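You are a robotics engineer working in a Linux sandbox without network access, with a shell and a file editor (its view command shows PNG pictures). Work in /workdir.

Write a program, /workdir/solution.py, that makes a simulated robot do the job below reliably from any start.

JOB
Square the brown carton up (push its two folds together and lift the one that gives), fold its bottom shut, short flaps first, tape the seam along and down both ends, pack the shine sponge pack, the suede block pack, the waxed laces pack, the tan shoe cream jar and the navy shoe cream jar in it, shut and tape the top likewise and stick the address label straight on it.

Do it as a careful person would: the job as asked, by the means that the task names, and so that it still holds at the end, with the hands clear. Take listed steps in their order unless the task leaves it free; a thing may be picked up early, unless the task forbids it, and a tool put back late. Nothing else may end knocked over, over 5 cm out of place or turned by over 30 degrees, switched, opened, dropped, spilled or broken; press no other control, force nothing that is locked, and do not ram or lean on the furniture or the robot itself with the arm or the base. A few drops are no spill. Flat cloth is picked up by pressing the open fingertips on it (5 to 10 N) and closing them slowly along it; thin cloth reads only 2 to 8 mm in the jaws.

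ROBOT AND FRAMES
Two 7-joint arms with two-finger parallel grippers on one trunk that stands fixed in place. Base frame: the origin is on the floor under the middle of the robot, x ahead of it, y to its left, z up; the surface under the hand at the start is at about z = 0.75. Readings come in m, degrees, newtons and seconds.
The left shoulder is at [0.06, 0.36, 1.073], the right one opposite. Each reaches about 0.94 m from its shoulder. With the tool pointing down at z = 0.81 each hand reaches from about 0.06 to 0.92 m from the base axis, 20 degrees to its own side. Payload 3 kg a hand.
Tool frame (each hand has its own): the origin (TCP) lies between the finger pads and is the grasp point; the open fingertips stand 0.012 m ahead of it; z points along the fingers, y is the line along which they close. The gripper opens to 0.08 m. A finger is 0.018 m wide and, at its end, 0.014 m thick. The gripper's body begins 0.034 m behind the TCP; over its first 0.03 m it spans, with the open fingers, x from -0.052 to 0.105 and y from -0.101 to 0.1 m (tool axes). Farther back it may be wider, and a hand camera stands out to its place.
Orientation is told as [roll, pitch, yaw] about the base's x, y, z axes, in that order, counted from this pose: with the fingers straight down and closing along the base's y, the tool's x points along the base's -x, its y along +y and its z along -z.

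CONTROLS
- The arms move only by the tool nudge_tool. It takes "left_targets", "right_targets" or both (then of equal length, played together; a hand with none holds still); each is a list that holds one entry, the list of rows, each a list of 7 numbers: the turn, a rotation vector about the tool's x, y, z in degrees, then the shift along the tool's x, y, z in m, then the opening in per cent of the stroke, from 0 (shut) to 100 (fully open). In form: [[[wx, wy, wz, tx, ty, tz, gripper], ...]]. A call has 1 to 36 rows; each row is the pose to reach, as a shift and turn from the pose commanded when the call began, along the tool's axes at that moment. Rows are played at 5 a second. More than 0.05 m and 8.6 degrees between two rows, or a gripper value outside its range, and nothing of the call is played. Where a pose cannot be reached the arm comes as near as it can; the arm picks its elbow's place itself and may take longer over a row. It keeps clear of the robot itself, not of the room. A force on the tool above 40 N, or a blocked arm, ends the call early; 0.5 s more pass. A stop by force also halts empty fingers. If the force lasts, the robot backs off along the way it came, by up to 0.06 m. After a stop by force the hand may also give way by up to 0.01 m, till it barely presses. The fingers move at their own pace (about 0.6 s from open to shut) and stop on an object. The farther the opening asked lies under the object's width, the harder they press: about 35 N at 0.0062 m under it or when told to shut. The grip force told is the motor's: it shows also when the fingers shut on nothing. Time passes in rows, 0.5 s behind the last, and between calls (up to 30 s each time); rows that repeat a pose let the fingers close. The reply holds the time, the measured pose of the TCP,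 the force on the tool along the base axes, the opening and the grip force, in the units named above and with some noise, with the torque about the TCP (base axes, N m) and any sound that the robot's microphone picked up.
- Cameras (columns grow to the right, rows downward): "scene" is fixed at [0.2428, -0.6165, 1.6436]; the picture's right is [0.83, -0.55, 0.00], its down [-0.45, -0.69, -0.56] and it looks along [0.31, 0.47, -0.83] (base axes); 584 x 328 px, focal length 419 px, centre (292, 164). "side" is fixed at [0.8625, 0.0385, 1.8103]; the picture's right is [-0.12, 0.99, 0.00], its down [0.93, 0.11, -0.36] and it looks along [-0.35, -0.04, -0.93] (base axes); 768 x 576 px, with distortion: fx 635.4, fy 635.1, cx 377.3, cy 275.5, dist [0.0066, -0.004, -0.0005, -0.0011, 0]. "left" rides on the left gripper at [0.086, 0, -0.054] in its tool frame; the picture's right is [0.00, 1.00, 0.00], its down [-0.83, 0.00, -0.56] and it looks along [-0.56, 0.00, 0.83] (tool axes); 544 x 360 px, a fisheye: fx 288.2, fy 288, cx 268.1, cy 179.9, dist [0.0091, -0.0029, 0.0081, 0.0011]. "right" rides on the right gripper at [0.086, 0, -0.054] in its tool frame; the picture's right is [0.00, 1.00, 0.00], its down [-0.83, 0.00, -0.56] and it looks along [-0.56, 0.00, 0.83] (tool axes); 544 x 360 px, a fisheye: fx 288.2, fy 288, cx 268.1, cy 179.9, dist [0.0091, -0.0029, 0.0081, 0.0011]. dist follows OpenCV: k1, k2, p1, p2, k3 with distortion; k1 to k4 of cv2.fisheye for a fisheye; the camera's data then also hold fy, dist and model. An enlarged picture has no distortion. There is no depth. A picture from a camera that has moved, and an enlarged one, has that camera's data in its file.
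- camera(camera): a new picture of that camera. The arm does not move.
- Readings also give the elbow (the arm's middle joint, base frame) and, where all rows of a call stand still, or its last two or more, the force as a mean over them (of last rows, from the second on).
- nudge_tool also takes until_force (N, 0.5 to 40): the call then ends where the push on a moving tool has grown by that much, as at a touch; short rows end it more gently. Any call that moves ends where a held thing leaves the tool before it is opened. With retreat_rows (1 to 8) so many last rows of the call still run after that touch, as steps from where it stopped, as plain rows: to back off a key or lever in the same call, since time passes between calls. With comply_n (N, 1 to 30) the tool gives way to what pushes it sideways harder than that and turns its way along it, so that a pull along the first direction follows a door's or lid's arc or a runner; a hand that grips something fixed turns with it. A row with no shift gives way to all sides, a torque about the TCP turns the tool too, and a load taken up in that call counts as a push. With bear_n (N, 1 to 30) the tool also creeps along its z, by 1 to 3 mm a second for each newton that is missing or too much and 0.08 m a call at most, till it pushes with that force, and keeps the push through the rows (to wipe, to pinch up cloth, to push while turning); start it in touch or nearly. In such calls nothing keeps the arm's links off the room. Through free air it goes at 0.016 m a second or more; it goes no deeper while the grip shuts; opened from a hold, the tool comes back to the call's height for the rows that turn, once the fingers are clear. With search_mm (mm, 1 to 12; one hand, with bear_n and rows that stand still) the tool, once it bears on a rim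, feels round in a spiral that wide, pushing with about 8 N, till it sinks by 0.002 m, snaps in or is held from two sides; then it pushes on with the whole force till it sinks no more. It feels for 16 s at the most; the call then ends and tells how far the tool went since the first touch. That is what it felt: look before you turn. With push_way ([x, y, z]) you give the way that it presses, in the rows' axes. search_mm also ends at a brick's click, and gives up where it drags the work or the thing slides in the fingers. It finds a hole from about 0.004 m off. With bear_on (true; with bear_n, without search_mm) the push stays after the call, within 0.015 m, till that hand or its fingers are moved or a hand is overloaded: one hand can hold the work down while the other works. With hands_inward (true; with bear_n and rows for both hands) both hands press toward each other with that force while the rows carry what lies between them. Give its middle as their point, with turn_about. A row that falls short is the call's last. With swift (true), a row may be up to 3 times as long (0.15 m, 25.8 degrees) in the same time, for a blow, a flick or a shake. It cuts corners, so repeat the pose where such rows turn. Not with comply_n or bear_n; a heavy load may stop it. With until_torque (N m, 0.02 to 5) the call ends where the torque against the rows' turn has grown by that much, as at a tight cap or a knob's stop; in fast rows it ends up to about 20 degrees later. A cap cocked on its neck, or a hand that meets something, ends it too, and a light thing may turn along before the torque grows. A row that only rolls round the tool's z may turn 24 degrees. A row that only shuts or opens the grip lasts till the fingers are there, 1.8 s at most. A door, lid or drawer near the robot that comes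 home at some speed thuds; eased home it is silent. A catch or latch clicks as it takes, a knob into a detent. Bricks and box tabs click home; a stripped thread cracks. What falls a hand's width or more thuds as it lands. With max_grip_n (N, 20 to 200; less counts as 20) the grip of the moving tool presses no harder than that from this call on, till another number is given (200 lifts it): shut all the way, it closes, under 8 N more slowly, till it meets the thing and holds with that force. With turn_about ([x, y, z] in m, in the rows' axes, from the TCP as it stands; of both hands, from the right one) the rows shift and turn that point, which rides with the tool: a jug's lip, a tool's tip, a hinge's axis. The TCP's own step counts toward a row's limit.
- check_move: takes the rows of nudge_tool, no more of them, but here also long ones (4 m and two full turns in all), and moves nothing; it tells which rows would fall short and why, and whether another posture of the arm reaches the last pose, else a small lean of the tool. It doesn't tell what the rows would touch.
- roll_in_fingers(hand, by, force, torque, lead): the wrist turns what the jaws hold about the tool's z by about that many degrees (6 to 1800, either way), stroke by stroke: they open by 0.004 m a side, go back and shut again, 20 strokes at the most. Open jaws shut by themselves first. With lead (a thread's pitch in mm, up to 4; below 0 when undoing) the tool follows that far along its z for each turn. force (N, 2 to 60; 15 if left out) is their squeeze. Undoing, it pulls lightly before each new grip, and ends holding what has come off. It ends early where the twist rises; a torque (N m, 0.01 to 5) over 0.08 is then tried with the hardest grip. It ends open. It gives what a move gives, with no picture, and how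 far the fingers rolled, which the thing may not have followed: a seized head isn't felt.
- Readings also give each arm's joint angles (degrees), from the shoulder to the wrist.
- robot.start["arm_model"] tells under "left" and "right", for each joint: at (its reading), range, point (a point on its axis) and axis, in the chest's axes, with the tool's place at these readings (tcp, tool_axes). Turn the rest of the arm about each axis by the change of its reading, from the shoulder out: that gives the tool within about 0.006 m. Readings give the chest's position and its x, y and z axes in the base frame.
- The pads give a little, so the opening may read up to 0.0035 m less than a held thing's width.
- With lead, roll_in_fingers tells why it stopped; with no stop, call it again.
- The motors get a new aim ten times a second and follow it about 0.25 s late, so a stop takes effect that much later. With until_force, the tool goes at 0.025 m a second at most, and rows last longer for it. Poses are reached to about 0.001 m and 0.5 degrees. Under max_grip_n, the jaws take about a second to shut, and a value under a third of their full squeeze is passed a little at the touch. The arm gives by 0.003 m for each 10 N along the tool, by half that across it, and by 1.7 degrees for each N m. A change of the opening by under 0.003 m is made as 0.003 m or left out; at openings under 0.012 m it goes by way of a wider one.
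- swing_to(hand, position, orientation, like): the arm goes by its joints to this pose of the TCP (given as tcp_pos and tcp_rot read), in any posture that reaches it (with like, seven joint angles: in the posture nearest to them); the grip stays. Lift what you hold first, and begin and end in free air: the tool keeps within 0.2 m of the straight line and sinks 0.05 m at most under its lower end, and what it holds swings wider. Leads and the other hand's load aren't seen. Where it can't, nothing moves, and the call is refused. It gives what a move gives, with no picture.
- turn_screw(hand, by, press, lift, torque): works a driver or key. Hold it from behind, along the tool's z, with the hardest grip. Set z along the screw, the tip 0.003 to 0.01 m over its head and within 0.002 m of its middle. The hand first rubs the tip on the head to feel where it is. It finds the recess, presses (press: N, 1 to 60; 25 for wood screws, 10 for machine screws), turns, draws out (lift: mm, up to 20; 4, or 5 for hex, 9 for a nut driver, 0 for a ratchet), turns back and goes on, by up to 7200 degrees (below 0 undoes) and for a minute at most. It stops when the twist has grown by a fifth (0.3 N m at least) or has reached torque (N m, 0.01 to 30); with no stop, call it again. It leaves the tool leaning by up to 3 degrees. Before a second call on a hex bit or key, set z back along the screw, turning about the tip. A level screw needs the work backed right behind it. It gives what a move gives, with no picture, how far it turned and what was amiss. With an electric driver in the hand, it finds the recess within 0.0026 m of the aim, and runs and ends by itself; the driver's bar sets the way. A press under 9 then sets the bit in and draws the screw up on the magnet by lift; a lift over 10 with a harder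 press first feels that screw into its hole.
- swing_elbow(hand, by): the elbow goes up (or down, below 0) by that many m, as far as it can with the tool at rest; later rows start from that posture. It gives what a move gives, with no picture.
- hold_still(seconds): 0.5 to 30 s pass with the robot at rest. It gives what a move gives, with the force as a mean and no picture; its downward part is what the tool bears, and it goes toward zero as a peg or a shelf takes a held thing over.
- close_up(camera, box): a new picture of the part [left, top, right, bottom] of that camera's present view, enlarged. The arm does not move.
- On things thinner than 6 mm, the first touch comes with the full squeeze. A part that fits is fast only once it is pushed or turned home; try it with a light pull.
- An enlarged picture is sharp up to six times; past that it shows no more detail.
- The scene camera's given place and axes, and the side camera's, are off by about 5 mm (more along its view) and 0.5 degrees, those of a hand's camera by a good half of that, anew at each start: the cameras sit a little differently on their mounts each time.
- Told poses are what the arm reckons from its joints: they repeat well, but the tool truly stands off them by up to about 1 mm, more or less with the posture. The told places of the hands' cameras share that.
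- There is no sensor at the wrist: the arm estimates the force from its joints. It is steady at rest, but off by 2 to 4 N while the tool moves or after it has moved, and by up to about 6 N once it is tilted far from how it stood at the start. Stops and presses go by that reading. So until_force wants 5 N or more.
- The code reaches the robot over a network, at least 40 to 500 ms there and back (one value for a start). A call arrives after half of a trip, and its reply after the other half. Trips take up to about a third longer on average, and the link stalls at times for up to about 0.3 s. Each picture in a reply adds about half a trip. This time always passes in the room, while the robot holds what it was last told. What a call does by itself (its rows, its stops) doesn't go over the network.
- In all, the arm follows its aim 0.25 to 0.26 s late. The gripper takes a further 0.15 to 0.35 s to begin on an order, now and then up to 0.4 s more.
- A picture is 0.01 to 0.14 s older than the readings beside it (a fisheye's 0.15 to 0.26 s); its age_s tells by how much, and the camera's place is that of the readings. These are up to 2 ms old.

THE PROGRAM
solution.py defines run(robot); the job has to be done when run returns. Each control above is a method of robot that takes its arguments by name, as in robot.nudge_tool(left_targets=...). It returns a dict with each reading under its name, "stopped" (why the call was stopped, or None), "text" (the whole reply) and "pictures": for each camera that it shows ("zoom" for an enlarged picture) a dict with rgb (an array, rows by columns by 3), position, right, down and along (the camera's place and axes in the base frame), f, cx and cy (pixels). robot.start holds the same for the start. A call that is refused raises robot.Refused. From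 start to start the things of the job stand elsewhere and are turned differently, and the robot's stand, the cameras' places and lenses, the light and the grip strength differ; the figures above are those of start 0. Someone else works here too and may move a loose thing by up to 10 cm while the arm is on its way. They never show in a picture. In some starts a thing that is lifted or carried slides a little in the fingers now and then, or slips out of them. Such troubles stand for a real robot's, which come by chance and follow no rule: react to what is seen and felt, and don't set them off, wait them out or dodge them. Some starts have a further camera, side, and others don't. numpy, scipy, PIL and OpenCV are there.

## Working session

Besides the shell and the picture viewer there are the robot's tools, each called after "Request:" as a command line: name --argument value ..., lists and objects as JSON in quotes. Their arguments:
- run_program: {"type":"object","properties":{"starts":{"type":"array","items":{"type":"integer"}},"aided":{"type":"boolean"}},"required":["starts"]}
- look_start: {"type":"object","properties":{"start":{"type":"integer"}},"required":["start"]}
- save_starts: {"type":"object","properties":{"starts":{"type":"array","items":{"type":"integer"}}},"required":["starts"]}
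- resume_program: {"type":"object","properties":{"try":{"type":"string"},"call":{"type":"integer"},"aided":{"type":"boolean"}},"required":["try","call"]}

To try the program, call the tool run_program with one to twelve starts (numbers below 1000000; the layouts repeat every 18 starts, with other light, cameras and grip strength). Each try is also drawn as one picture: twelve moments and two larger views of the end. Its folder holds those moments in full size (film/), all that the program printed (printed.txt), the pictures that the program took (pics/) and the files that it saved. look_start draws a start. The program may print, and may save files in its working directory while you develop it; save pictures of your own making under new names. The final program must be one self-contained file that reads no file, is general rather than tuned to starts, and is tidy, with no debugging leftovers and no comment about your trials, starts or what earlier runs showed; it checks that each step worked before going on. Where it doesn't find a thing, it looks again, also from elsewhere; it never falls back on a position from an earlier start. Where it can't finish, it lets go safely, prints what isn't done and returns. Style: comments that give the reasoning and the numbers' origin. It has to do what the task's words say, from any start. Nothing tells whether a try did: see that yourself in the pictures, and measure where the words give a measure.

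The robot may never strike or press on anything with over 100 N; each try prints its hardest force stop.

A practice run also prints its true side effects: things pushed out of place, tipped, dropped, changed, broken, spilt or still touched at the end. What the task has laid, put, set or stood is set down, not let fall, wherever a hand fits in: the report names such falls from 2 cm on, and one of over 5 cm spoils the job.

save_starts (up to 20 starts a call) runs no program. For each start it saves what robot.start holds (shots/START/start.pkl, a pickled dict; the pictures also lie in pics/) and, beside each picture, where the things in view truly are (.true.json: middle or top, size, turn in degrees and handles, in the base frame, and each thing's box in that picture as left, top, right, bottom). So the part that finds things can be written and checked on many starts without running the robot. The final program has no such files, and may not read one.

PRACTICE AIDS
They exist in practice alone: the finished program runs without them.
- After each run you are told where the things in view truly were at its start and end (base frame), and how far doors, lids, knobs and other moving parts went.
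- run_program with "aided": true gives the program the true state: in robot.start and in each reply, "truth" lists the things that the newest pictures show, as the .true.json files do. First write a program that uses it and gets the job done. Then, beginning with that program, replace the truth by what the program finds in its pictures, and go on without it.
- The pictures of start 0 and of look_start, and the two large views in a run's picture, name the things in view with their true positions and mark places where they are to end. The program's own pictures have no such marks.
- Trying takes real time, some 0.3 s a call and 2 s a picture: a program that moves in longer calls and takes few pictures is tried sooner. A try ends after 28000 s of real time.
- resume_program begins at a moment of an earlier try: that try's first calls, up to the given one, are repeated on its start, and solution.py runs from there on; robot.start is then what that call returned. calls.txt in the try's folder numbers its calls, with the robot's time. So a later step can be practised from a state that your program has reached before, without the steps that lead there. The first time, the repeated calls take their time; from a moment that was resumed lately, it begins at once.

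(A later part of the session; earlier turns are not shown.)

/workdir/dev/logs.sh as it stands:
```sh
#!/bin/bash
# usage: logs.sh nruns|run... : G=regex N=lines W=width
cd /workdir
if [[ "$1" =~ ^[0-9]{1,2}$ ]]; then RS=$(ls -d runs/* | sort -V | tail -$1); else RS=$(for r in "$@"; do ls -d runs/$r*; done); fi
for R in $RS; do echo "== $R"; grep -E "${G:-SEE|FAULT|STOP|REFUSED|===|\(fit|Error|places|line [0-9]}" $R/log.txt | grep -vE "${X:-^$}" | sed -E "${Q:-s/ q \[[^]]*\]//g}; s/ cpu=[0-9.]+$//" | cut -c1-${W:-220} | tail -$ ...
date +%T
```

Request:
run_program --starts '[100,101,102]' --aided true

```text
start 100: the program ran to its end; ended at 992 s after 439 calls; force stops 0; side effects: none; picture: runs/062_start100/film.png
truly, at the start (base frame, m): brown carton middle [0.578, 0.055, 0.752], turned -90.0 degrees; shine sponge pack middle [0.613, 0.28, 0.777], turned -93.0 degrees; brown carton inside top [0.533, 0.055, 0.838], turned -90.0 degrees; suede block pack middle [0.608, 0.385, 0.772], turned 3.0 degrees; waxed laces pack middle [0.508, 0.237, 0.77], turned 0.0 degrees; tan shoe cream jar middle [0.488, 0.395, 0.779], turned -90.0 degrees; navy shoe cream jar middle [0.488, 0.315, 0.779], turned -90.0 degrees; address label middle [0.54, -0.477, 0.834], turned -90.0 degrees; brown carton back top flap middle [0.672, -0.115, 0.762], turned to 0.0 degrees (shut 90.0, open 0.0); brown carton back wall middle [0.578, -0.115, 0.762], turned to 178.0 degrees (shut 90.0, open 0.0); brown carton back bottom flap middle [0.484, -0.115, 0.762], turned to 0.0 degrees (shut 90.0, open 0.0); brown carton right bottom flap middle [0.488, -0.15, 0.755], turned to -0.0 degrees (shut 90.0, open 0.0); red tape gun middle [0.613, -0.32, 0.788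], turned 0.0 degrees; brown carton front top flap middle [0.672, 0.055, 0.752], turned to 0.0 degrees (shut 90.0, open 0.0); order board middle [0.555, 0.32, 0.754], turned -90.0 degrees; brown carton left top flap middle [0.668, 0.09, 0.759], turned to 0.0 degrees (shut 90.0, open 0.0)
truly, at the end (base frame, m): brown carton middle [0.628, 0.019, 0.802], turned -40.0 degrees; shine sponge pack middle [0.593, -0.025, 0.771], turned -129.0 degrees; brown carton inside top [0.573, -0.047, 0.758], turned -40.0 degrees; suede block pack middle [0.593, -0.026, 0.802], turned 51.0 degrees; waxed laces pack middle [0.593, -0.025, 0.826], turned 50.0 degrees; tan shoe cream jar middle [0.544, -0.085, 0.773], turned -130.0 degrees; navy shoe cream jar middle [0.544, -0.086, 0.813], turned -129.0 degrees; address label middle [0.553, -0.084, 0.855], turned -130.0 degrees; label feeder middle [0.566, -0.477, 0.796], turned -90.0 degrees; red tape gun middle [0.614, -0.292, 0.788], turned 0.0 degrees; tape gun board middle [0.615, -0.405, 0.754], turned -90.0 degrees; order board middle [0.555, 0.32, 0.754], turned -90.0 degrees; black polish dauber middle [0.762, 0.43, 0.764], turned 10.0 degrees; white-bristled dauber middle [0.763, 0.49, 0.764], turned 5.0 degrees; canvas white lid middle [0.75, 0.31, 0.764], turned -105.0 degrees; brown carton right top flap middle [0.634, -0.099, 0.849], turned to 90.0 degrees (shut 90.0, open 0.0)
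truly, parts that move: brown carton back top flap turns from 90 (shut) to 0 (open) degrees: 0 at the start, -84.9 to 90.3 on the way, 90.2 at the end; brown carton back wall turns from 90 (shut) to 0 (open) degrees: 178 at the start, 45 to 178 on the way, 90.9 at the end; brown carton back bottom flap turns from 90 (shut) to 0 (open) degrees: 0 at the start, -3.3 to 90.3 on the way, 90 at the end; brown carton right bottom flap turns from 90 (shut) to 0 (open) degrees: -0 at the start, -0.2 to 150.1 on the way, 89.7 at the end; brown carton front top flap turns from 90 (shut) to 0 (open) degrees: 0 at the start, 0 to 90.3 on the way, 90.2 at the end; brown carton left top flap turns from 90 (shut) to 0 (open) degrees: 0 at the start, -0.8 to 149.9 on the way, 90 at the end; brown carton left bottom flap turns from 90 (shut) to 0 (open) degrees: 0 at the start, -0.2 to 148.3 on the way, 89.7 at the end; brown carton front bottom flap turns from 90 (shut) to 0 (open) degrees: 0 at the start, 0 to 90.3 on the way, 90 at the end

start 101: the program ran to its end; ended at 746 s after 304 calls; force stops 0; side effects: none; picture: runs/062_start101/film.png
truly, at the start (base frame, m): brown carton middle [0.683, 0.116, 0.752], turned -84.0 degrees; shine sponge pack middle [0.698, 0.342, 0.777], turned -92.0 degrees; brown carton inside top [0.639, 0.111, 0.838], turned -84.0 degrees; suede block pack middle [0.69, 0.447, 0.772], turned 4.0 degrees; waxed laces pack middle [0.594, 0.297, 0.77], turned 1.0 degrees; tan shoe cream jar middle [0.57, 0.454, 0.779], turned -89.0 degrees; navy shoe cream jar middle [0.572, 0.374, 0.779], turned -89.0 degrees; address label middle [0.671, -0.406, 0.834], turned -91.0 degrees; order board middle [0.639, 0.381,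 0.754], turned -89.0 degrees; brown carton back bottom flap middle [0.607, -0.063, 0.762], turned to 0.0 degrees (shut 90.0, open 0.0); brown carton left bottom flap middle [0.59, 0.142, 0.759], turned to 0.0 degrees (shut 90.0, open 0.0); brown carton front bottom flap middle [0.59, 0.106, 0.752], turned to 0.0 degrees (shut 90.0, open 0.0); brown carton back wall middle [0.7, -0.053, 0.762], turned to 178.0 degrees (shut 90.0, open 0.0); brown carton left wall middle [0.679, 0.151, 0.759], turned to 2.0 degrees (shut 90.0, open 0.0); brown carton left top flap middle [0.769, 0.16, 0.759], turned to 0.0 degrees (shut 90.0, open 0.0); canvas white lid middle [0.85, 0.36, 0.764], turned -105.0 degrees
truly, at the end (base frame, m): brown carton middle [0.693, 0.052, 0.802], turned -91.0 degrees; shine sponge pack middle [0.697, 0.341, 0.777], turned -92.0 degrees; brown carton inside top [0.606, 0.054, 0.758], turned -91.0 degrees; suede block pack middle [0.69, 0.447, 0.772], turned 4.0 degrees; waxed laces pack middle [0.594, 0.297, 0.77], turned 2.0 degrees; tan shoe cream jar middle [0.57, 0.454, 0.779], turned -89.0 degrees; navy shoe cream jar middle [0.572, 0.374, 0.779], turned -89.0 degrees; address label middle [0.671, -0.406, 0.834], turned -91.0 degrees; brown carton left top flap middle [0.608, 0.174, 0.892], turned to 0.8 degrees (shut 90.0, open 0.0); label feeder middle [0.697, -0.407, 0.796], turned -91.0 degrees; order board middle [0.639, 0.381, 0.754], turned -89.0 degrees; brown carton left wall middle [0.608, 0.175, 0.802], turned to 89.3 degrees (shut 90.0, open 0.0); brown carton right top flap middle [0.604, -0.069, 0.892], turned to 0.0 degrees (shut 90.0, open 0.0); tape gun board middle [0.748, -0.336, 0.754], turned -91.0 degrees; beige rag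 middle [0.692, -0.619, 0.767], its own corners [[0.703, -0.625, 0.753], [0.775, -0.666, 0.753], [0.625, -0.721, 0.757], [0.62, -0.579, 0.753]], 38% lying open; brown carton back top flap middle [0.487, 0.054, 0.882], turned to -47.9 degrees (shut 90.0, open 0.0)
truly, parts that move: brown carton back bottom flap turns from 90 (shut) to 0 (open) degrees: 0 at the start, -3.3 to 90.3 on the way, 90 at the end; brown carton left bottom flap turns from 90 (shut) to 0 (open) degrees: 0 at the start, -0.1 to 150.3 on the way, 89.8 at the end; brown carton front bottom flap turns from 90 (shut) to 0 (open) degrees: 0 at the start, 0 to 90.3 on the way, 90.1 at the end; brown carton back wall turns from 90 (shut) to 0 (open) degrees: 178 at the start, 45 to 178 on the way, 90.7 at the end; brown carton left wall turns from 90 (shut) to 0 (open) degrees: 2 at the start, 2 to 135 on the way, 89.3 at the end; brown carton left top flap turns from 90 (shut) to 0 (open) degrees: 0 at the start, -1 to 0.8 on the way, 0.8 at the end; brown carton front top flap turns from 90 (shut) to 0 (open) degrees: 0 at the start, 0 to 1.6 on the way, 0.6 at the end; brown carton right bottom flap turns from 90 (shut) to 0 (open) degrees: -0 at the start, -0.3 to 146.3 on the way, 89.8 at the end
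Stopped, as a move did not get through (stopped in row 4 (left hand): the held thing left the tool; the commanded pose is now the measured one). Not done: pack the goods, fold its top shut, tape its top, stick the label on.

start 102: the program ran to its end; ended at 79 s after 36 calls; force stops 0; side effects: none; picture: runs/062_start102/film.png
truly, at the start (base frame, m): brown carton middle [0.761, 0.0, 0.752], turned -88.0 degrees; shine sponge pack middle [0.763, 0.236, 0.777], turned -93.0 degrees; brown carton inside top [0.717, -0.002, 0.838], turned -88.0 degrees; suede block pack middle [0.758, 0.341, 0.772], turned 3.0 degrees; waxed laces pack middle [0.658, 0.194, 0.77], turned 0.0 degrees; tan shoe cream jar middle [0.638, 0.352, 0.779], turned -90.0 degrees; navy shoe cream jar middle [0.638, 0.272, 0.779], turned -90.0 degrees; address label middle [0.681, -0.508, 0.834], turned -92.0 degrees; brown carton back bottom flap middle [0.675, -0.174, 0.762], turned to 0.0 degrees (shut 90.0, open 0.0); red tape gun middle [0.759, -0.353, 0.788], turned -2.0 degrees; brown carton back wall middle [0.769, -0.17, 0.762], turned to 178.0 degrees (shut 90.0, open 0.0); label feeder middle [0.707, -0.508, 0.796], turned -92.0 degrees; tape gun board middle [0.758, -0.438, 0.754], turned -92.0 degrees; brown carton back top flap middle [0.862, -0.166, 0.762], turned to 0.0 degrees (shut 90.0, open 0.0); order board middle [0.705, 0.276, 0.754], turned -90.0 degrees; brown carton front bottom flap middle [0.668, -0.004, 0.752], turned to 0.0 degrees (shut 90.0, open 0.0)
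truly, at the end (base frame, m): brown carton middle [0.761, 0.0, 0.752], turned -88.0 degrees; shine sponge pack middle [0.763, 0.236, 0.777], turned -93.0 degrees; brown carton inside top [0.717, -0.002, 0.838], turned -88.0 degrees; suede block pack middle [0.758, 0.341, 0.772], turned 3.0 degrees; waxed laces pack middle [0.658, 0.194, 0.77], turned 0.0 degrees; tan shoe cream jar middle [0.638, 0.352, 0.779], turned -90.0 degrees; navy shoe cream jar middle [0.638, 0.272, 0.779], turned -90.0 degrees; address label middle [0.681, -0.508, 0.834], turned -92.0 degrees; label feeder middle [0.707, -0.508, 0.796], turned -92.0 degrees; red tape gun middle [0.759, -0.353, 0.788], turned -2.0 degrees; tape gun board middle [0.758, -0.438, 0.754], turned -92.0 degrees; order board middle [0.705, 0.276, 0.754], turned -90.0 degrees
truly, parts that move: brown carton back bottom flap turns from 90 (shut) to 0 (open) degrees: 0 at the start, 0 to 0 on the way, 0 at the end; brown carton back wall turns from 90 (shut) to 0 (open) degrees: 178 at the start, 178 to 178 on the way, 178 at the end; brown carton back top flap turns from 90 (shut) to 0 (open) degrees: 0 at the start, 0 to 0 on the way, 0 at the end; brown carton front bottom flap turns from 90 (shut) to 0 (open) degrees: 0 at the start, 0 to 0 on the way, 0 at the end; brown carton left bottom flap turns from 90 (shut) to 0 (open) degrees: 0 at the start, 0 to 0 on the way, 0 at the end; brown carton left wall turns from 90 (shut) to 0 (open) degrees: 2 at the start, 2 to 2 on the way, 2 at the end; brown carton left top flap turns from 90 (shut) to 0 (open) degrees: 0 at the start, 0 to 0 on the way, 0 at the end; brown carton front top flap turns from 90 (shut) to 0 (open) degrees: 0 at the start, 0 to 0 on the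 way, 0 at the end
Stopped, as the address label was not found. Not done: find the things, open the flat carton, stand it up, square it, fold its bottom shut, tape its bottom, turn it over, pack the goods, fold its top shut, tape its top, stick the label on.
```

```bash
cd /workdir; W=200 dev/logs.sh 062_start100
```

```text
== runs/062_start100
=== step 0 find the things begins after call 0 t=0.0
[6] SEE find survey:1337 carton/L (0.576,0.053) -0.2 3.4 q=0.76  err -2.0,-1.9mm -0.2 1.4
[14] SEE fit survey:1344 board with the order (0.557,0.319) -0.4 0.992 q=0.61
[14] SEE fit survey:1352 board with the order (0.554,0.320) -0.1 1.002 q=0.69
[14] SEE fit survey:1352 board with the order (0.554,0.320) -0.1 1.000 q=0.69
[22] SEE fit survey:1344 board with the tools (0.614,-0.405) 0.1 0.998 q=0.52
[22] SEE fit survey:1352 board with the tools (0.614,-0.405) 0.1 1.000 q=0.52
[22] SEE fit survey:1352 board with the tools (0.614,-0.405) -0.1 1.000 q=0.53
[23] SEE fit on_board:1357 shine sponge pack (0.612,0.280) -93.2 q=0.78  err -0.9,0.1mm -0.2
[23] SEE fit on_board:1357 suede block pack (0.607,0.385) 2.7 q=0.76  err -0.8,0.0mm -0.3
[23] SEE fit on_board:1357 waxed laces pack (0.507,0.237) -0.2 q=0.74  err -1.0,-0.1mm -0.2
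[23] SEE fit on_board:1357 tan shoe cream jar (0.487,0.395) -0.1 q=0.68  err -0.5,0.3mm 89.9
[23] SEE fit on_board:1357 navy shoe cream jar (0.487,0.315) -0.1 q=0.71  err -0.8,0.1mm 89.9
[24] SEE fit on_board:1357 tape gun (0.519,-0.337) -0.2 q=0.79  err -0.5,0.5mm -0.2
[24] SEE fit on_board:1357 address label (0.539,-0.477) -0.3 q=0.73  err -1.2,0.2mm -0.3
[28] SEE find survey:1364 carton/L (0.575,0.055) -0.1 2.5 q=0.77  err -2.8,0.3mm -0.1 0.5
   places {'flat_place': [0.48, 0.038, 0.0], 'lane': [0.58, -0.03, 0.0], 'work_place': [0.58, -0.045, 0.0], 'fill_place': [0.58, -0.01, 0.0]} {'left': ([0.35, 0.21, -0.31], [-0.1, -0.7, -2.2], 626), '
=== step 1 open the flat carton begins after call 29 t=57.6
[34] SEE confirm slide_flat:772 carton/L (0.576,0.053) 0.3 2.5 q=0.50  err -2.0,-2.5mm 0.3 0.5
[42] SEE find see_box:1325 carton/L (0.483,0.038) -0.0 1.071 q=0.77  err -0.7,-0.5mm -0.0 -0.9
[47] SEE confirm open_flat:809 carton/L (0.485,0.038) -0.5 1.071 q=0.25  err 0.9,-0.0mm -0.5 -0.9
[63] SEE find see_box:1325 carton/L (0.611,-0.083) 0.9 50.9 q=0.73  err -1.4,0.4mm 0.9 0.9
=== step 2 stand it up begins after call 64 t=144.9
[67] SEE confirm stand_up:839 carton/L (0.612,-0.082) -0.2 50.9 q=0.70  err 0.2,1.3mm -0.2 0.9
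[78]   (fit carton/L (0.628,0.030) -0.6 44.6 q=0.32  err 130.6,26.6mm -0.6 -12.7)
[78] SEE find see_box:1325 carton/D (0.567,-0.042) -0.7 57.1 3.4 -1.5 4.0 -0.573 q=0.76  err -3.2,2.1mm -0.7 -0.2 leftb=0,frontb=0,backb=0,rightb=-0
=== step 3 square it begins after call 79 t=181.6
[84] SEE confirm carry_open:867 carton/D (0.570,-0.043) -0.0 57.1 3.4 -1.5 4.0 -0.573 q=0.55  err -0.2,1.0mm -0.0 -0.2 leftb=0,frontb=0,backb=0,rightb=-0
[95] SEE find see_box:1325 carton/D (0.579,-0.042) 49.7 90.4 2.2 -0.039 -0.082 3.0 q=0.70  err -3.4,1.1mm -0.3 0.6 leftb=0,frontb=0,backb=0,rightb=0
=== step 4 fold its bottom shut begins after call 96 t=222.9
[101] SEE confirm fold_short:904 carton/D (0.581,-0.043) 50.3 90.4 2.2 -0.039 -0.082 3.0 q=0.64  err -1.0,0.3mm 0.3 0.6 leftb=0,frontb=0,backb=0,rightb=0
[111] SEE find see_box:1325 carton/D (0.578,-0.042) 49.8 89.6 1.467 0.009 87.6 86.8 q=0.70  err -2.2,-0.2mm -0.2 0.2 leftb=88,frontb=0,backb=0,rightb=90
[115] SEE confirm fold_long:942 carton/D (0.579,-0.043) 50.1 89.6 1.467 0.009 87.6 86.8 q=0.60  err -1.9,-0.9mm 0.1 0.2 leftb=88,frontb=0,backb=0,rightb=90
[124] SEE find see_box:1325 carton/D (0.577,-0.043) 50.2 89.0 48.8 47.5 87.0 90.6 q=0.72  err -2.7,0.5mm 0.2 -0.0 leftb=88,frontb=48,backb=50,rightb=90
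=== step 5 tape its bottom begins after call 125 t=290.3
[128] SEE find see_gun:1432 tape gun (0.519,-0.337) 0.1 q=0.76  err -0.7,0.1mm 0.1
[131] SEE confirm shift_gun:1042 tape gun (0.521,-0.337) -0.2 q=0.72  err 1.0,0.3mm -0.2
[137] SEE find see_gun:1432 tape gun (0.519,-0.308) -0.2 q=0.76  err -1.3,0.7mm -0.2
[140] SEE confirm take_gun:1058 tape gun (0.519,-0.309) -0.1 q=0.69  err -1.3,0.0mm -0.1
[146] SEE slip tape:1143 [1.000e-04 1.211e-01]
[149] SEE confirm run_tape:1105 carton/D (0.578,-0.043) 49.9 89.0 48.8 47.5 87.0 90.6 q=0.60  err -1.7,0.8mm -0.1 -0.0 leftb=88,frontb=48,backb=50,rightb=90
[180] SEE find see_box:1325 carton/D (0.579,-0.042) 50.3 88.9 89.3 88.3 90.8 89.9 q=0.67  err -1.3,0.5mm -0.7 -0.1 leftb=90,frontb=90,backb=90,rightb=90
[182] SEE tape achieve:1314 True
=== step 6 turn it over begins after call 183 t=428.0
[187] SEE confirm carry_shut:985 carton/D (0.578,-0.042) 50.8 88.9 89.3 88.3 90.8 89.9 q=0.67  err -1.5,0.7mm -0.2 -0.1 leftb=90,frontb=90,backb=90,rightb=90
[195] SEE find see_box:1325 carton/D (0.580,-0.011) 0.4 90.4 89.0 85.1 90.5 89.5 q=0.73  err -1.8,-0.8mm -0.6 1.3 leftb=90,frontb=90,backb=90,rightb=90
[199] SEE confirm turn_over:1010 carton/D (0.582,-0.011) 1.0 90.4 89.0 85.1 90.5 89.5 q=0.63  err -0.3,-1.3mm 0.0 1.3 leftb=90,frontb=90,backb=90,rightb=90
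[211] SEE find see_box:1325 carton/U (0.576,-0.011) -0.5 91.3 4.3 -1.6 1.9 2.1 q=0.74  err -3.0,-2.4mm -0.5 2.2 leftt=1,backt=1,frontt=1,rightt=1
[211] SEE fit achieve:1314 carton/D (0.577,-0.011) -0.6 91.0 90.7 90.1 88.8 85.0 q=0.71  err -1.8,-2.5mm -0.6 1.9 rightb=90
[211] SEE tape achieve:1314 False
[211] SEE fit achieve:1314 carton/U (0.576,-0.010) -0.8 91.2 6.5 -1.453 1.388 3.4 q=0.74  err -2.9,-1.3mm -0.8 2.1 leftt=1,backt=1,frontt=1,rightt=1
=== step 7 pack the goods begins after call 212 t=489.8
[216] SEE confirm splay_near_flap:961 carton/U (0.579,-0.009) -0.2 91.2 6.5 -1.453 1.388 3.4 q=0.56  err 0.2,-0.7mm -0.2 2.1 leftt=1,backt=1,frontt=1,rightt=1
[227] SEE find see_box:1325 carton/U (0.580,-0.010) -1.7 90.8 -46.4 -0.419 0.758 2.1 q=0.74  err -1.9,-2.9mm 0.3 1.7 leftt=1,backt=-48,frontt=1,rightt=-0
[230] SEE find act:1498 shine sponge pack (0.612,0.280) -92.9 q=0.74  err -0.9,0.4mm 0.1
[233] SEE confirm pack:1179 shine sponge pack (0.612,0.281) -93.1 q=0.74  err -0.8,0.8mm -0.1
[238] SEE confirm pack:1192 carton/U (0.582,-0.008) -1.7 90.8 -46.4 -0.419 0.758 2.1 q=0.36  err -0.1,-1.8mm 0.3 1.7 leftt=1,backt=-48,frontt=1,rightt=-0
[243] SEE fit act:1504 shine sponge pack (0.612,-0.011) -1.7 q=0.67  err -0.3,0.1mm 0.3
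[245] SEE find act:1498 suede block pack (0.607,0.385) 2.8 q=0.73  err -0.8,0.2mm -0.2
[248] SEE confirm pack:1179 suede block pack (0.608,0.385) 2.8 q=0.75  err 0.3,0.5mm -0.2
[253] SEE confirm pack:1192 carton/U (0.582,-0.008) -1.8 90.8 -46.4 -0.419 0.758 2.1 q=0.35  err 0.3,-1.7mm 0.2 1.7 leftt=1,backt=-48,frontt=1,rightt=-0
[258] SEE fit act:1504 suede block pack (0.612,-0.010) -1.9 q=0.71  err 0.7,0.7mm -0.9
[260] SEE find act:1498 waxed laces pack (0.507,0.237) -0.3 q=0.72  err -1.5,0.2mm -0.3
[263] SEE confirm pack:1179 waxed laces pack (0.508,0.237) -0.1 q=0.74  err -0.1,0.3mm -0.1
[268] SEE confirm pack:1192 carton/U (0.582,-0.009) -1.8 90.8 -46.4 -0.419 0.758 2.1 q=0.37  err -0.0,-2.1mm 0.2 1.7 leftt=1,backt=-48,frontt=1,rightt=-0
[273] SEE fit act:1504 waxed laces pack (0.613,-0.010) -1.6 q=0.64  err 0.9,0.5mm 0.4
[275] SEE find act:1498 tan shoe cream jar (0.486,0.395) -0.1 q=0.71  err -1.7,-0.1mm 89.9
[278] SEE confirm pack:1179 tan shoe cream jar (0.487,0.395) -0.1 q=0.56  err -0.7,-0.3mm 89.9
[283] SEE confirm pack:1192 carton/U (0.580,-0.009) -1.7 90.8 -46.4 -0.419 0.758 2.1 q=0.35  err -2.0,-2.7mm 0.3 1.7 leftt=1,backt=-48,frontt=1,rightt=-0
[288] SEE fit act:1504 tan shoe cream jar (0.526,-0.005) -1.7 q=0.13  err -8.2,3.9mm 0.3
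[290] SEE find act:1498 navy shoe cream jar (0.486,0.315) -0.1 q=0.70  err -1.6,-0.1mm 89.9
[293] SEE confirm pack:1179 navy shoe cream jar (0.487,0.315) -0.1 q=0.60  err -1.1,0.3mm 89.9
[298] SEE confirm pack:1192 carton/U (0.584,-0.008) -1.5 90.8 -46.4 -0.419 0.758 2.1 q=0.40  err 1.9,-1.8mm 0.5 1.7 leftt=1,backt=-48,frontt=1,rightt=-0
[303] SEE fit act:1504 navy shoe cream jar (0.532,-0.008) -1.7 q=0.51  err -2.0,0.7mm -0.7
[307] SEE find see_box:1325 carton/U (0.581,-0.009) -1.8 90.9 -47.1 0.186 0.904 2.9 q=0.74  err -1.3,-2.9mm 0.2 1.8 leftt=1,backt=-48,frontt=1,rightt=-0
=== step 8 fold its top shut begins after call 308 t=699.6
[313] SEE confirm carry_open:867 carton/U (0.583,-0.009) -1.7 90.9 -47.1 0.186 0.904 2.9 q=0.53  err 0.6,-2.7mm 0.3 1.8 leftt=1,backt=-48,frontt=1,rightt=-0
[321] SEE find see_box:1325 carton/U (0.581,-0.044) 50.0 90.4 -48.7 2.0 0.186 0.722 q=0.70  err 2.6,-0.0mm 0.0 1.3 leftt=0,backt=-48,frontt=1,rightt=-0
[326] SEE confirm fold_short:904 carton/U (0.580,-0.045) 50.6 90.4 -48.7 2.0 0.186 0.722 q=0.54  err 2.2,-1.1mm 0.6 1.3 leftt=0,backt=-48,frontt=1,rightt=-0
[336] SEE find see_box:1325 carton/U (0.581,-0.044) 49.8 90.7 -48.3 1.6 88.3 86.8 q=0.71  err 1.5,0.0mm -0.2 1.6 leftt=90,backt=-47,frontt=1,rightt=89
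[340] SEE confirm fold_long:942 carton/U (0.580,-0.045) 49.7 90.7 -48.3 1.6 88.3 86.8 q=0.61  err 0.9,-0.9mm -0.3 1.6 leftt=90,backt=-47,frontt=1,rightt=89
[349] SEE find see_box:1325 carton/U (0.574,-0.050) 49.9 91.0 51.2 49.4 87.7 87.8 q=0.72  err 0.4,-1.0mm -0.1 1.9 leftt=90,backt=51,frontt=50,rightt=89
=== step 9 tape its top begins after call 350 t=792.4
[353] SEE find see_gun:1432 tape gun (0.520,-0.308) 0.3 q=0.76  err 0.1,1.0mm 0.3
[356] SEE confirm take_gun:1058 tape gun (0.519,-0.309) 0.1 q=0.67  err -1.5,0.4mm 0.1
[362] SEE slip tape:1143 [0.     0.3715]
[365] SEE confirm run_tape:1105 carton/U (0.576,-0.050) 50.2 91.0 51.2 49.4 87.7 87.8 q=0.62  err 1.9,-1.3mm 0.2 1.9 leftt=90,backt=51,frontt=50,rightt=89
[395] SEE find see_box:1325 carton/U (0.575,-0.049) 50.0 91.3 85.5 84.9 90.3 92.2 q=0.65  err 1.3,-1.6mm -0.0 2.2 leftt=90,backt=90,frontt=90,rightt=90
[397] SEE tape achieve:1314 True
=== step 10 stick the label on begins after call 398 t=915.0
[401] SEE find act:1517 address label (0.539,-0.477) -0.2 q=0.75  err -0.9,0.3mm -0.2
[403] SEE confirm take_label:1218 address label (0.538,-0.476) -0.1 q=0.75  err -2.3,0.7mm -0.1
[413] SEE confirm lay_label:1243 carton/U (0.573,-0.047) 50.3 91.3 85.5 84.9 90.3 92.2 q=0.62  err -0.7,0.4mm 0.3 2.2 leftt=90,backt=90,frontt=90
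[421] SEE find see_box:1325 carton/U (0.572,-0.048) 49.7 91.5 84.2 82.1 90.3 92.3 q=0.64  err 1.0,-1.4mm -0.3 2.4 leftt=90,backt=90,frontt=90,rightt=90
[421] SEE fit stick_label:1527 address label (0.551,-0.084) 139.9 q=0.75  err -1.6,0.1mm -0.1
[437] SEE find see_box:1325 carton/U (0.571,-0.048) 50.1 91.6 84.5 81.5 88.6 91.8 q=0.64  err 0.3,-1.4mm 0.1 2.5 leftt=90,backt=90,frontt=90,rightt=90
[437] SEE fit stick_label:1531 address label (0.551,-0.084) 139.6 q=0.76  err -1.6,-0.1mm -0.4
=== end after call 439
14:37:40
```

```bash
cd /workdir; dev/logs.sh 062_start102; G='.' N=400 dev/logs.sh 062_start101 | awk '/=== step 7/{p=1} p' | cut -c1-230 | grep -v " pic " | head -90
```

```text
== runs/062_start102
=== step 0 find the things begins after call 0 t=0.0
[6] SEE find survey:1337 carton/L (0.758,-0.002) 2.2 1.149 q=0.71  err -2.7,-2.3mm 0.2 -88.9
[14] SEE fit survey:1344 board with the order (0.704,0.279) -0.7 1.004 q=0.64
[14] SEE fit survey:1352 board with the order (0.705,0.277) -0.2 1.001 q=0.70
[14] SEE fit survey:1352 board with the order (0.705,0.277) -0.2 1.000 q=0.70
[22] SEE fit survey:1344 board with the tools (0.752,-0.440) -1.3 0.986 q=0.32
[24] SEE find survey:1344 board with the tools (0.742,-0.446) -1.9 1.014 q=0.43
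[24] SEE fit survey:1352 board with the tools (0.739,-0.450) -2.2 1.071 q=0.33
[24] SEE fit survey:1352 board with the tools (0.724,-0.453) -5.0 1.088 q=0.09
[25] SEE fit on_board:1357 shine sponge pack (0.763,0.237) -93.4 q=0.78  err -0.4,0.8mm -0.4
[25] SEE fit on_board:1357 suede block pack (0.758,0.342) 2.7 q=0.77  err 0.3,0.9mm -0.3
[25] SEE fit on_board:1357 waxed laces pack (0.657,0.194) -0.2 q=0.75  err -0.8,-0.2mm -0.2
[25] SEE fit on_board:1357 tan shoe cream jar (0.638,0.352) -0.2 q=0.67  err 0.0,0.2mm 89.8
[25] SEE fit on_board:1357 navy shoe cream jar (0.638,0.272) -0.2 q=0.71  err -0.4,0.3mm 89.8
[26] SEE fit on_board:1357 tape gun (0.674,-0.361) -5.7 q=0.30  err 8.9,5.7mm -3.7
[28] SEE find on_board:1357 tape gun (0.681,-0.365) -5.2 q=0.51  err 15.8,2.1mm -3.2
[28] SEE fit on_board:1357 address label (0.691,-0.490) -6.3 q=0.17  err 10.4,18.4mm -4.3
[30]   (fit address label (0.701,-0.495) -4.5 q=0.29  err 19.5,13.0mm -2.5)
[32]   (fit address label (0.695,-0.496) -4.7 q=0.29  err 14.4,12.5mm -2.7)
[34]   (fit address label (0.690,-0.495) -5.2 q=0.29  err 9.2,13.4mm -3.2)
[34] FAULT _failed:1614 the address label was not found 
=== end after call 36
14:37:40
=== step 7 pack the goods begins after call 212 t=521.7
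[213] swing splay_near_flap:958 t=524.0   | r [0.632,-0.069,1.032] [0,0,0] F [0,-1,0] T [0.2,0.0,-0.1] w 0.0796
[214] swing splay_near_flap:959 t=527.0   | l [0.534,0.153,1.057] [0,-28,0] F [1,0,0] T [0.2,-0.1,-0.0] w 0.08
[215] nudge splay_near_flap:960 t=528.6   | r [0.632,-0.069,0.973] [0,0,0] F [0,0,0] T [0.1,-0.2,-0.1] w 0.0397
[216] SEE confirm splay_near_flap:961 carton/U (0.604,0.055) -0.7 90.8 4.5 -1.115 3.1 0.885 q=0.60  err 0.1,-0.4mm -0.7 1.5 leftt=1,frontt=1,backt=1,rightt=1
[217] nudge splay_near_flap:962 t=530.9   | r [0.632,-0.07,0.912] [0,0,0] F [0,0,0] T [0.1,0.1,-0.2] w 0.0397
[218] nudge splay_near_flap:963 t=533.5   | r [0.632,-0.07,0.912] [0,0,0] F [0,0,0] T [0.1,0.1,-0.1] w 0.0034
[219] nudge splay_near_flap:965 t=536.0   | l [0.549,0.103,0.925] [0,-28,0] F [-1,0,0] T [0.0,-0.2,0.0] w 0.08
[220] nudge splay_near_flap:966 t=540.7   | l [0.461,0.104,0.875] [0,-28,0] F [4,0,5] T [0.0,-0.1,0.2] w 0.0798
[221] hold_ splay_near_flap:967 t=544.7   | l [0.461,0.104,0.874] [0,-28,0] F [3,0,5] T [0.1,-0.1,0.2] w 0.0798 | r [0.631,-0.068,0.912] [0,0,0] F [-2,0,0] T [0.4,0.1,0.2] w 0.0034
[222] nudge splay_near_flap:968 t=548.6   | l [0.469,0.154,1.067] [0,-28,0] F [0,-1,-1] T [0.2,-0.2,-0.1] w 0.08
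[223] nudge splay_near_flap:969 t=551.9   | r [0.632,-0.069,1.032] [0,0,0] F [1,-1,-2] T [0.2,-0.0,-0.2] w 0.0403
[224] swing find:723 t=554.4   | r [0.491,-0.091,1.194] [0,-2,52] F [0,-1,0] T [0.2,-0.0,-0.2] w 0.0403
[225] swing find:723 t=557.5   | l [0.49,0.197,1.194] [0,-2,-52] F [0,-1,0] T [0.4,-0.2,-0.1] w 0.08
[227] SEE find see_box:1325 carton/U (0.606,0.053) -1.4 90.3 -45.7 0.047 1.223 1.8 q=0.75  err -0.4,-1.5mm -0.4 1.0 leftt=1,frontt=1,backt=-48,rightt=0
[228] swing act:1497 t=562.0   | r [0.55,-0.419,1.13] [0,0,0] F [0,-1,-1] T [0.2,-0.1,-0.0] w 0.0403
[229] swing find:723 t=564.5   | l [0.64,0.342,0.978] [0,4,0] F [0,-2,0] T [0.3,-0.1,0.1] w 0.08
[230] SEE find act:1498 shine sponge pack (0.698,0.342) -91.9 q=0.74  err -0.1,0.5mm 0.1
[231] swing pack:1177 t=568.3   | l [0.698,0.337,1.02] [0,0,88] F [-1,-1,-2] T [0.1,-0.1,0.1] w 0.08
[232] nudge pack:1178 t=570.4   | l [0.698,0.337,0.851] [0,0,88] F [0,0,0] T [0.1,-0.0,-0.0] w 0.072
[233] SEE confirm pack:1179 shine sponge pack (0.698,0.342) -91.6 q=0.75  err -0.4,0.4mm 0.4
[234] nudge pack:1181 t=574.4   | l [0.698,0.337,0.791] [0,0,88] F [0,-1,0] T [0.1,-0.0,0.0] w 0.072
[235] nudge pack:1182 t=577.7   | l [0.698,0.338,0.791] [0,0,88] F [0,0,0] T [0.1,0.0,0.1] w 0.0468
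[236] nudge pack:1189 t=579.6 STOP stopped in row 4 (left hand): the held thing left the tool; the commanded pose is now the measured o  | l [0.697,0.338,0.841] [0,0,88] F [0,0,-1] T [0.2,-0.1,-0.1] w 0.042
[236] FAULT _failed:1614 a move did not get through (stopped in row 4 (left hand): the held thing left the tool; the commanded pose is now the measured one) 
[237] nudge pack:1196 t=582.9   | l [0.697,0.337,0.831] [0,0,88] F [1,0,-1] T [0.1,0.0,0.0] w 0.0
[238] nudge pack:1197 t=585.2 STOP stopped in row 7 (left hand): the force on the tool changed by as much as was asked; the commanded p  | l [0.698,0.337,0.807] [0,0,88] F [0,0,-1] T [0.0,-0.2,0.1] w 0.0
[239] nudge release:296 t=588.1   | l [0.698,0.337,0.807] [0,0,88] F [1,1,-1] T [-0.1,-0.2,0.1] w 0.0199 | r [0.55,-0.42,1.13] [0,0,0] F [1,0,-1] T [0.2,-0.1,-0.1] w 0.0603
[240] nudge release:296 t=590.5   | l [0.698,0.337,0.807] [0,0,88] F [1,0,-1] T [-0.1,-0.2,0.1] w 0.0399 | r [0.55,-0.42,1.13] [0,0,0] F [1,0,-1] T [0.2,-0.1,-0.1] w 0.08
[241] nudge rise:302 t=594.4   | l [0.697,0.338,1.079] [0,0,88] F [0,0,-2] T [0.4,-0.1,0.1] w 0.0399
[242] swing find:723 t=598.0   | l [0.493,0.198,1.194] [0,-2,-52] F [1,-1,-1] T [0.5,-0.2,-0.3] w 0.0399
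[243] swing find:723 t=600.1   | r [0.493,-0.09,1.194] [0,-2,52] F [1,-1,0] T [0.1,0.2,-0.1] w 0.08
[245] SEE find see_box:1325 carton/U (0.606,0.053) -1.2 90.1 -46.3 0.427 1.376 2.3 q=0.75  err 0.4,-1.3mm -0.2 0.8 leftt=1,frontt=1,backt=-48,rightt=0
[246] swing act:1497 t=604.7   | r [0.55,-0.419,1.13] [0,0,0] F [0,-2,-2] T [0.2,-0.1,-0.1] w 0.08
[247] swing find:723 t=607.3   | l [0.64,0.343,0.978] [0,4,0] F [0,-1,0] T [0.2,-0.1,0.1] w 0.0399
[248] SEE find act:1498 shine sponge pack (0.696,0.342) -91.6 q=0.73  err -0.2,0.8mm -0.6
[249] swing pack:1177 t=611.0   | l [0.696,0.337,1.02] [0,0,89] F [0,0,0] T [-0.1,-0.1,-0.0] w 0.0399
[250] nudge pack:1178 t=613.2   | l [0.696,0.336,0.851] [0,0,88] F [0,0,0] T [0.2,-0.1,0.1] w 0.072
[251] SEE confirm pack:1179 shine sponge pack (0.696,0.342) -91.6 q=0.75  err -0.4,0.9mm -0.6
[252] nudge pack:1181 t=617.2   | l [0.696,0.338,0.791] [0,0,88] F [0,0,0] T [0.2,-0.2,-0.0] w 0.072
[253] nudge pack:1182 t=620.3   | l [0.696,0.337,0.791] [0,0,88] F [0,0,0] T [0.2,-0.1,-0.0] w 0.0468
[254] nudge pack:1189 t=622.0   | l [0.696,0.337,0.842] [0,0,88] F [0,-1,-2] T [0.2,-0.2,-0.2] w 0.0468
[255] nudge pack:1190 t=626.5   | l [0.627,0.053,1.02] [0,0,-1] F [0,0,-1] T [0.2,-0.1,-0.0] w 0.0468
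[256] FAULT _failed:1614 the carton has moved carton/U (0.540,0.055) -0.8 90.1 -46.3 0.427 1.376 2.3 q=0.22  err -66.1,0.1mm 0.2 0.8 leftt=1,frontt=1,backt=-48,rightt=0
[257] nudge pack:1196 t=632.0   | l [0.696,0.337,0.831] [0,0,88] F [0,0,-1] T [0.2,-0.2,-0.0] w 0.0468
[258] nudge pack:1197 t=634.7   | l [0.696,0.337,0.792] [0,0,88] F [0,-1,1] T [0.3,-0.0,-0.0] w 0.0468
[259] nudge release:296 t=637.6   | l [0.696,0.337,0.792] [0,0,89] F [0,0,0] T [0.2,-0.1,-0.1] w 0.067 | r [0.55,-0.42,1.13] [0,0,0] F [1,0,-1] T [-0.1,-0.1,-0.2] w 0.08
[260] nudge rise:302 t=641.5   | l [0.696,0.337,1.08] [0,0,89] F [0,-1,0] T [0.1,-0.2,-0.1] w 0.067
[261] swing find:723 t=645.1   | l [0.494,0.197,1.194] [0,-2,-52] F [0,-1,-1] T [0.3,-0.3,-0.1] w 0.067
[262] swing find:723 t=647.3   | r [0.494,-0.09,1.195] [0,-2,52] F [0,0,-1] T [0.2,-0.0,-0.1] w 0.08
[264] SEE find see_box:1325 carton/U (0.607,0.053) -1.2 90.3 -46.6 0.906 0.983 2.1 q=0.75  err 0.8,-1.1mm -0.2 1.0 leftt=1,frontt=1,backt=-48,rightt=0
[265] swing act:1497 t=651.9   | r [0.55,-0.419,1.13] [0,0,0] F [0,-1,0] T [0.1,-0.1,-0.1] w 0.08
[266] swing find:723 t=654.5   | l [0.638,0.342,0.978] [0,4,0] F [0,-1,0] T [0.1,-0.1,0.1] w 0.067
[267] SEE find act:1498 shine sponge pack (0.695,0.341) -91.0 q=0.73  err -0.5,0.4mm 0.0
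[268] swing pack:1177 t=658.3   | l [0.696,0.336,1.02] [0,0,89] F [-1,0,-1] T [0.2,-0.2,0.0] w 0.067
[269] nudge pack:1178 t=660.5   | l [0.695,0.336,0.85] [0,0,89] F [0,0,-1] T [0.2,-0.2,-0.0] w 0.0718
[270] SEE confirm pack:1179 shine sponge pack (0.695,0.342) -91.3 q=0.75  err -0.8,0.9mm -0.3
[271] nudge pack:1181 t=664.4   | l [0.695,0.336,0.791] [0,0,89] F [0,0,1] T [0.1,-0.0,0.1] w 0.0718
[272] nudge pack:1182 t=667.5   | l [0.695,0.336,0.792] [0,0,89] F [0,0,4] T [0.1,-0.0,0.2] w 0.0468
[273] nudge pack:1189 t=669.2   | l [0.695,0.337,0.842] [0,0,89] F [0,-1,-2] T [0.1,-0.1,-0.2] w 0.0468
[274] nudge pack:1190 t=673.8   | l [0.627,0.053,1.02] [0,0,-1] F [0,0,0] T [0.1,0.1,0.1] w 0.0468
[275] FAULT _failed:1614 the carton has moved carton/U (0.542,0.055) -0.5 90.3 -46.6 0.906 0.983 2.1 q=0.26  err -64.1,0.0mm 0.5 1.0 leftt=1,frontt=1,backt=-48,rightt=0
[276] nudge pack:1196 t=679.3   | l [0.695,0.337,0.832] [0,0,88] F [1,0,-1] T [-0.1,0.0,-0.1] w 0.0468
[277] nudge pack:1197 t=682.2 STOP stopped in row 8 (left hand): the force on the tool changed by as much as was asked; the commanded p  | l [0.695,0.337,0.792] [0,0,89] F [0,0,1] T [0.1,0.0,0.1] w 0.0468
[278] nudge release:296 t=685.1   | l [0.695,0.337,0.792] [0,0,89] F [0,0,1] T [0.1,0.0,0.1] w 0.067 | r [0.55,-0.42,1.13] [0,0,0] F [0,0,0] T [0.1,0.1,-0.2] w 0.08
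[279] nudge rise:302 t=689.0   | l [0.695,0.337,1.081] [0,0,89] F [0,-1,-2] T [0.3,-0.2,-0.0] w 0.067
[280] swing find:723 t=692.6   | l [0.494,0.197,1.194] [0,-2,-52] F [0,-2,-1] T [0.1,-0.1,-0.1] w 0.067
[281] swing find:723 t=694.8   | r [0.494,-0.089,1.194] [0,-2,52] F [0,-1,0] T [0.1,-0.2,0.0] w 0.08
[283] SEE find see_box:1325 carton/U (0.607,0.053) -0.9 90.2 -46.8 0.890 1.322 1.9 q=0.75  err 0.9,-1.4mm 0.1 0.9 leftt=1,frontt=1,backt=-48,rightt=0
[284] swing act:1497 t=699.4   | r [0.55,-0.419,1.13] [0,0,0] F [0,-1,0] T [0.2,-0.1,-0.1] w 0.08
[285] swing find:723 t=701.9   | l [0.637,0.341,0.978] [0,4,0] F [1,-1,1] T [0.3,-0.1,0.1] w 0.067
[286] SEE find act:1498 shine sponge pack (0.695,0.342) -91.7 q=0.73  err -0.0,0.5mm -0.7
[287] swing pack:1177 t=705.8   | l [0.695,0.337,1.02] [0,0,88] F [0,-1,-1] T [0.2,-0.2,-0.1] w 0.067
[288] nudge pack:1178 t=708.0   | l [0.695,0.337,0.851] [0,0,88] F [-1,0,1] T [-0.1,-0.3,-0.2] w 0.0718
[289] SEE confirm pack:1179 shine sponge pack (0.695,0.342) -91.6 q=0.74  err -0.1,0.2mm -0.6
[290] nudge pack:1181 t=711.9   | l [0.695,0.338,0.791] [0,0,88] F [0,-1,0] T [0.2,-0.1,0.1] w 0.0718
[291] nudge pack:1182 t=715.2   | l [0.695,0.338,0.791] [0,0,88] F [0,-1,0] T [0.2,-0.0,0.1] w 0.0468
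[292] nudge pack:1189 t=716.8 STOP stopped in row 4 (left hand): the held thing left the tool; the commanded pose is now the measured o  | l [0.695,0.337,0.841] [0,0,88] F [0,0,-1] T [-0.0,-0.1,-0.1] w 0.0418
[292] FAULT _failed:1614 a move did not get through (stopped in row 4 (left hand): the held thing left the tool; the commanded pose is now the measured one) 
[293] nudge pack:1196 t=720.0   | l [0.695,0.337,0.83] [0,0,89] F [0,-1,-1] T [0.2,-0.1,-0.1] w 0.0
[294] nudge pack:1197 t=722.3 STOP stopped in row 7 (left hand): the force on the tool changed by as much as was asked; the commanded p  | l [0.695,0.338,0.807] [0,0,89] F [0,-1,2] T [0.2,-0.2,0.0] w 0.0
[295] nudge release:296 t=725.2   | l [0.695,0.338,0.807] [0,0,89] F [-1,-1,2] T [0.2,-0.1,0.1] w 0.0199 | r [0.55,-0.42,1.13] [0,0,0] F [0,0,0] T [-0.0,-0.0,0.0] w 0.08
[296] nudge release:296 t=727.3   | l [0.695,0.337,0.807] [0,0,89] F [0,-1,0] T [0.1,-0.1,0.2] w 0.0399 | r [0.55,-0.42,1.13] [0,0,0] F [0,0,0] T [-0.0,-0.0,0.0] w 0.08
[297] nudge rise:302 t=731.3   | l [0.695,0.338,1.08] [0,0,89] F [0,0,-2] T [0.2,-0.2,-0.1] w 0.0399
[298] swing find:723 t=734.8   | l [0.494,0.197,1.194] [0,-2,-52] F [0,0,-1] T [0.3,-0.1,-0.1] w 0.0399
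[299] swing find:723 t=737.2   | r [0.494,-0.091,1.194] [0,-2,52] F [2,-1,0] T [0.1,0.3,-0.1] w 0.08
[301] SEE find see_box:1325 carton/U (0.607,0.053) -1.2 90.2 -46.7 0.926 1.104 2.2 q=0.75  err 0.8,-1.5mm -0.2 0.9 leftt=1,frontt=1,backt=-48,rightt=0
[301] FAULT _failed:1614 a move did not get through (stopped in row 4 (left hand): the held thing left the tool; the commanded pose is now the measured one) 
[302] nudge release:296 t=741.1   | l [0.495,0.197,1.194] [0,-2,-52] F [0,1,0] T [0.0,0.1,0.0] w 0.0601 | r [0.494,-0.09,1.194] [0,-2,52] F [2,-1,0] T [0.1,0.3,-0.1] w 0.08
[303] swing run:1549 t=743.0   | l [0.55,0.421,1.131] [0,0,0] F [-1,-1,0] T [0.3,-0.4,-0.1] w 0.0601
```

```bash
cd /workdir; for r in runs/062_start10*; do echo $r; ls -l --time-style=full-iso $r | awk '{print $7, $9}' | sort | cut -c1-8,19- | tr '\n' ';'; echo; ls -l --time-style=full-iso $r/pics | awk '{print $7}' | sort | sed -n '2p;$p'; grep -o "cpu=[0-9.]*" $r/log.txt | cut -c5- | tr '\n' ' '; echo; done; uptime; nproc
```

```text
runs/062_start100
 ;00:00:00 calls.txt;00:00:00 film.png;13:35:00 solution.py;13:35:00 printed.txt;13:35:01 state0.pkl;13:36:14 state1.pkl;13:38:59 state2.pkl;13:40:03 state3.pkl;13:41:25 state4.pkl;13:42:53 state5.pkl;13:47:13 state6.pkl;13:48:45 state7.pkl;13:52:46 state8.pkl;13:54:20 state9.pkl;13:57:35 state10.pkl;14:36:30 pics;14:36:30 views.json;14:36:35 log.txt;14:37:20 film;
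00:00:00.000000000
00:00:00.000000000
0.5 0.5 0.2 0.2 0.5 0.1 0.2 0.4 0.4 0.5 0.3 0.3 0.6 0.3 0.3 0.1 0.5 0.1 0.4 0.0 0.8 0.1 1.2 0.1 0.7 0.1 0.6 0.3 0.0 0.3 0.1 0.1 0.1 0.7 0.2 0.1 0.9 0.1 0.9 0.2 0.1 0.2 0.0 0.6 0.2 0.0 0.1 0.0 0.2 0.0 0.1 0.0 0.2 0.0 0.1 0.0 0.2 0.0 0.1 0.0 0.2 0.0 0.1 0.0 0.6 0.1 1.1 0.1 0.5 0.1 0.5 0.2 0.0 0.0 0.1 0.5 0.2 0.1 0.0 0.0 0.8 0.1 0.5 0.1 30 
runs/062_start101
 ;00:00:00 calls.txt;00:00:00 film.png;13:35:00 solution.py;13:35:01 state0.pkl;13:36:22 state1.pkl;13:38:55 state2.pkl;13:39:59 state3.pkl;13:41:26 state4.pkl;13:42:55 state5.pkl;13:47:25 state6.pkl;13:49:10 state7.pkl;13:52:52 pics;13:52:52 views.json;13:52:52 printed.txt;13:52:58 log.txt;13:53:24 film;
00:00:00.000000000
00:00:00.000000000
0.5 0.5 0.1 0.2 0.5 0.2 0.2 0.4 0.4 0.4 0.3 0.3 0.6 0.3 0.3 0.1 0.5 0.1 0.4 0.0 0.7 0.1 1.1 0.1 0.7 0.1 0.6 0.3 0.0 0.3 0.1 0.1 0.1 0.7 0.2 0.1 0.9 0.1 0.9 0.2 0.1 0.3 0.1 0.5 0.2 0.0 0.5 0.2 0.0 0.5 0.2 0.0 0.6 0.2 0.0 0.6 24 
runs/062_start102
 ;00:00:00 calls.txt;00:00:00 film.png;13:35:00 solution.py;13:35:01 state0.pkl;13:36:35 pics;13:36:35 views.json;13:36:36 printed.txt;13:36:43 log.txt;13:36:56 film;
00:00:00.000000000
00:00:00.000000000
0.5 0.6 0.1 0.1 0.5 0.3 0.1 0.2 0.4 0.4 0.5 0.3 0.3 0.6 0.3 0.3 12 
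 14:37:57 up  7:58,  0 users,  load average: 0.00, 0.00, 0.00
2
```

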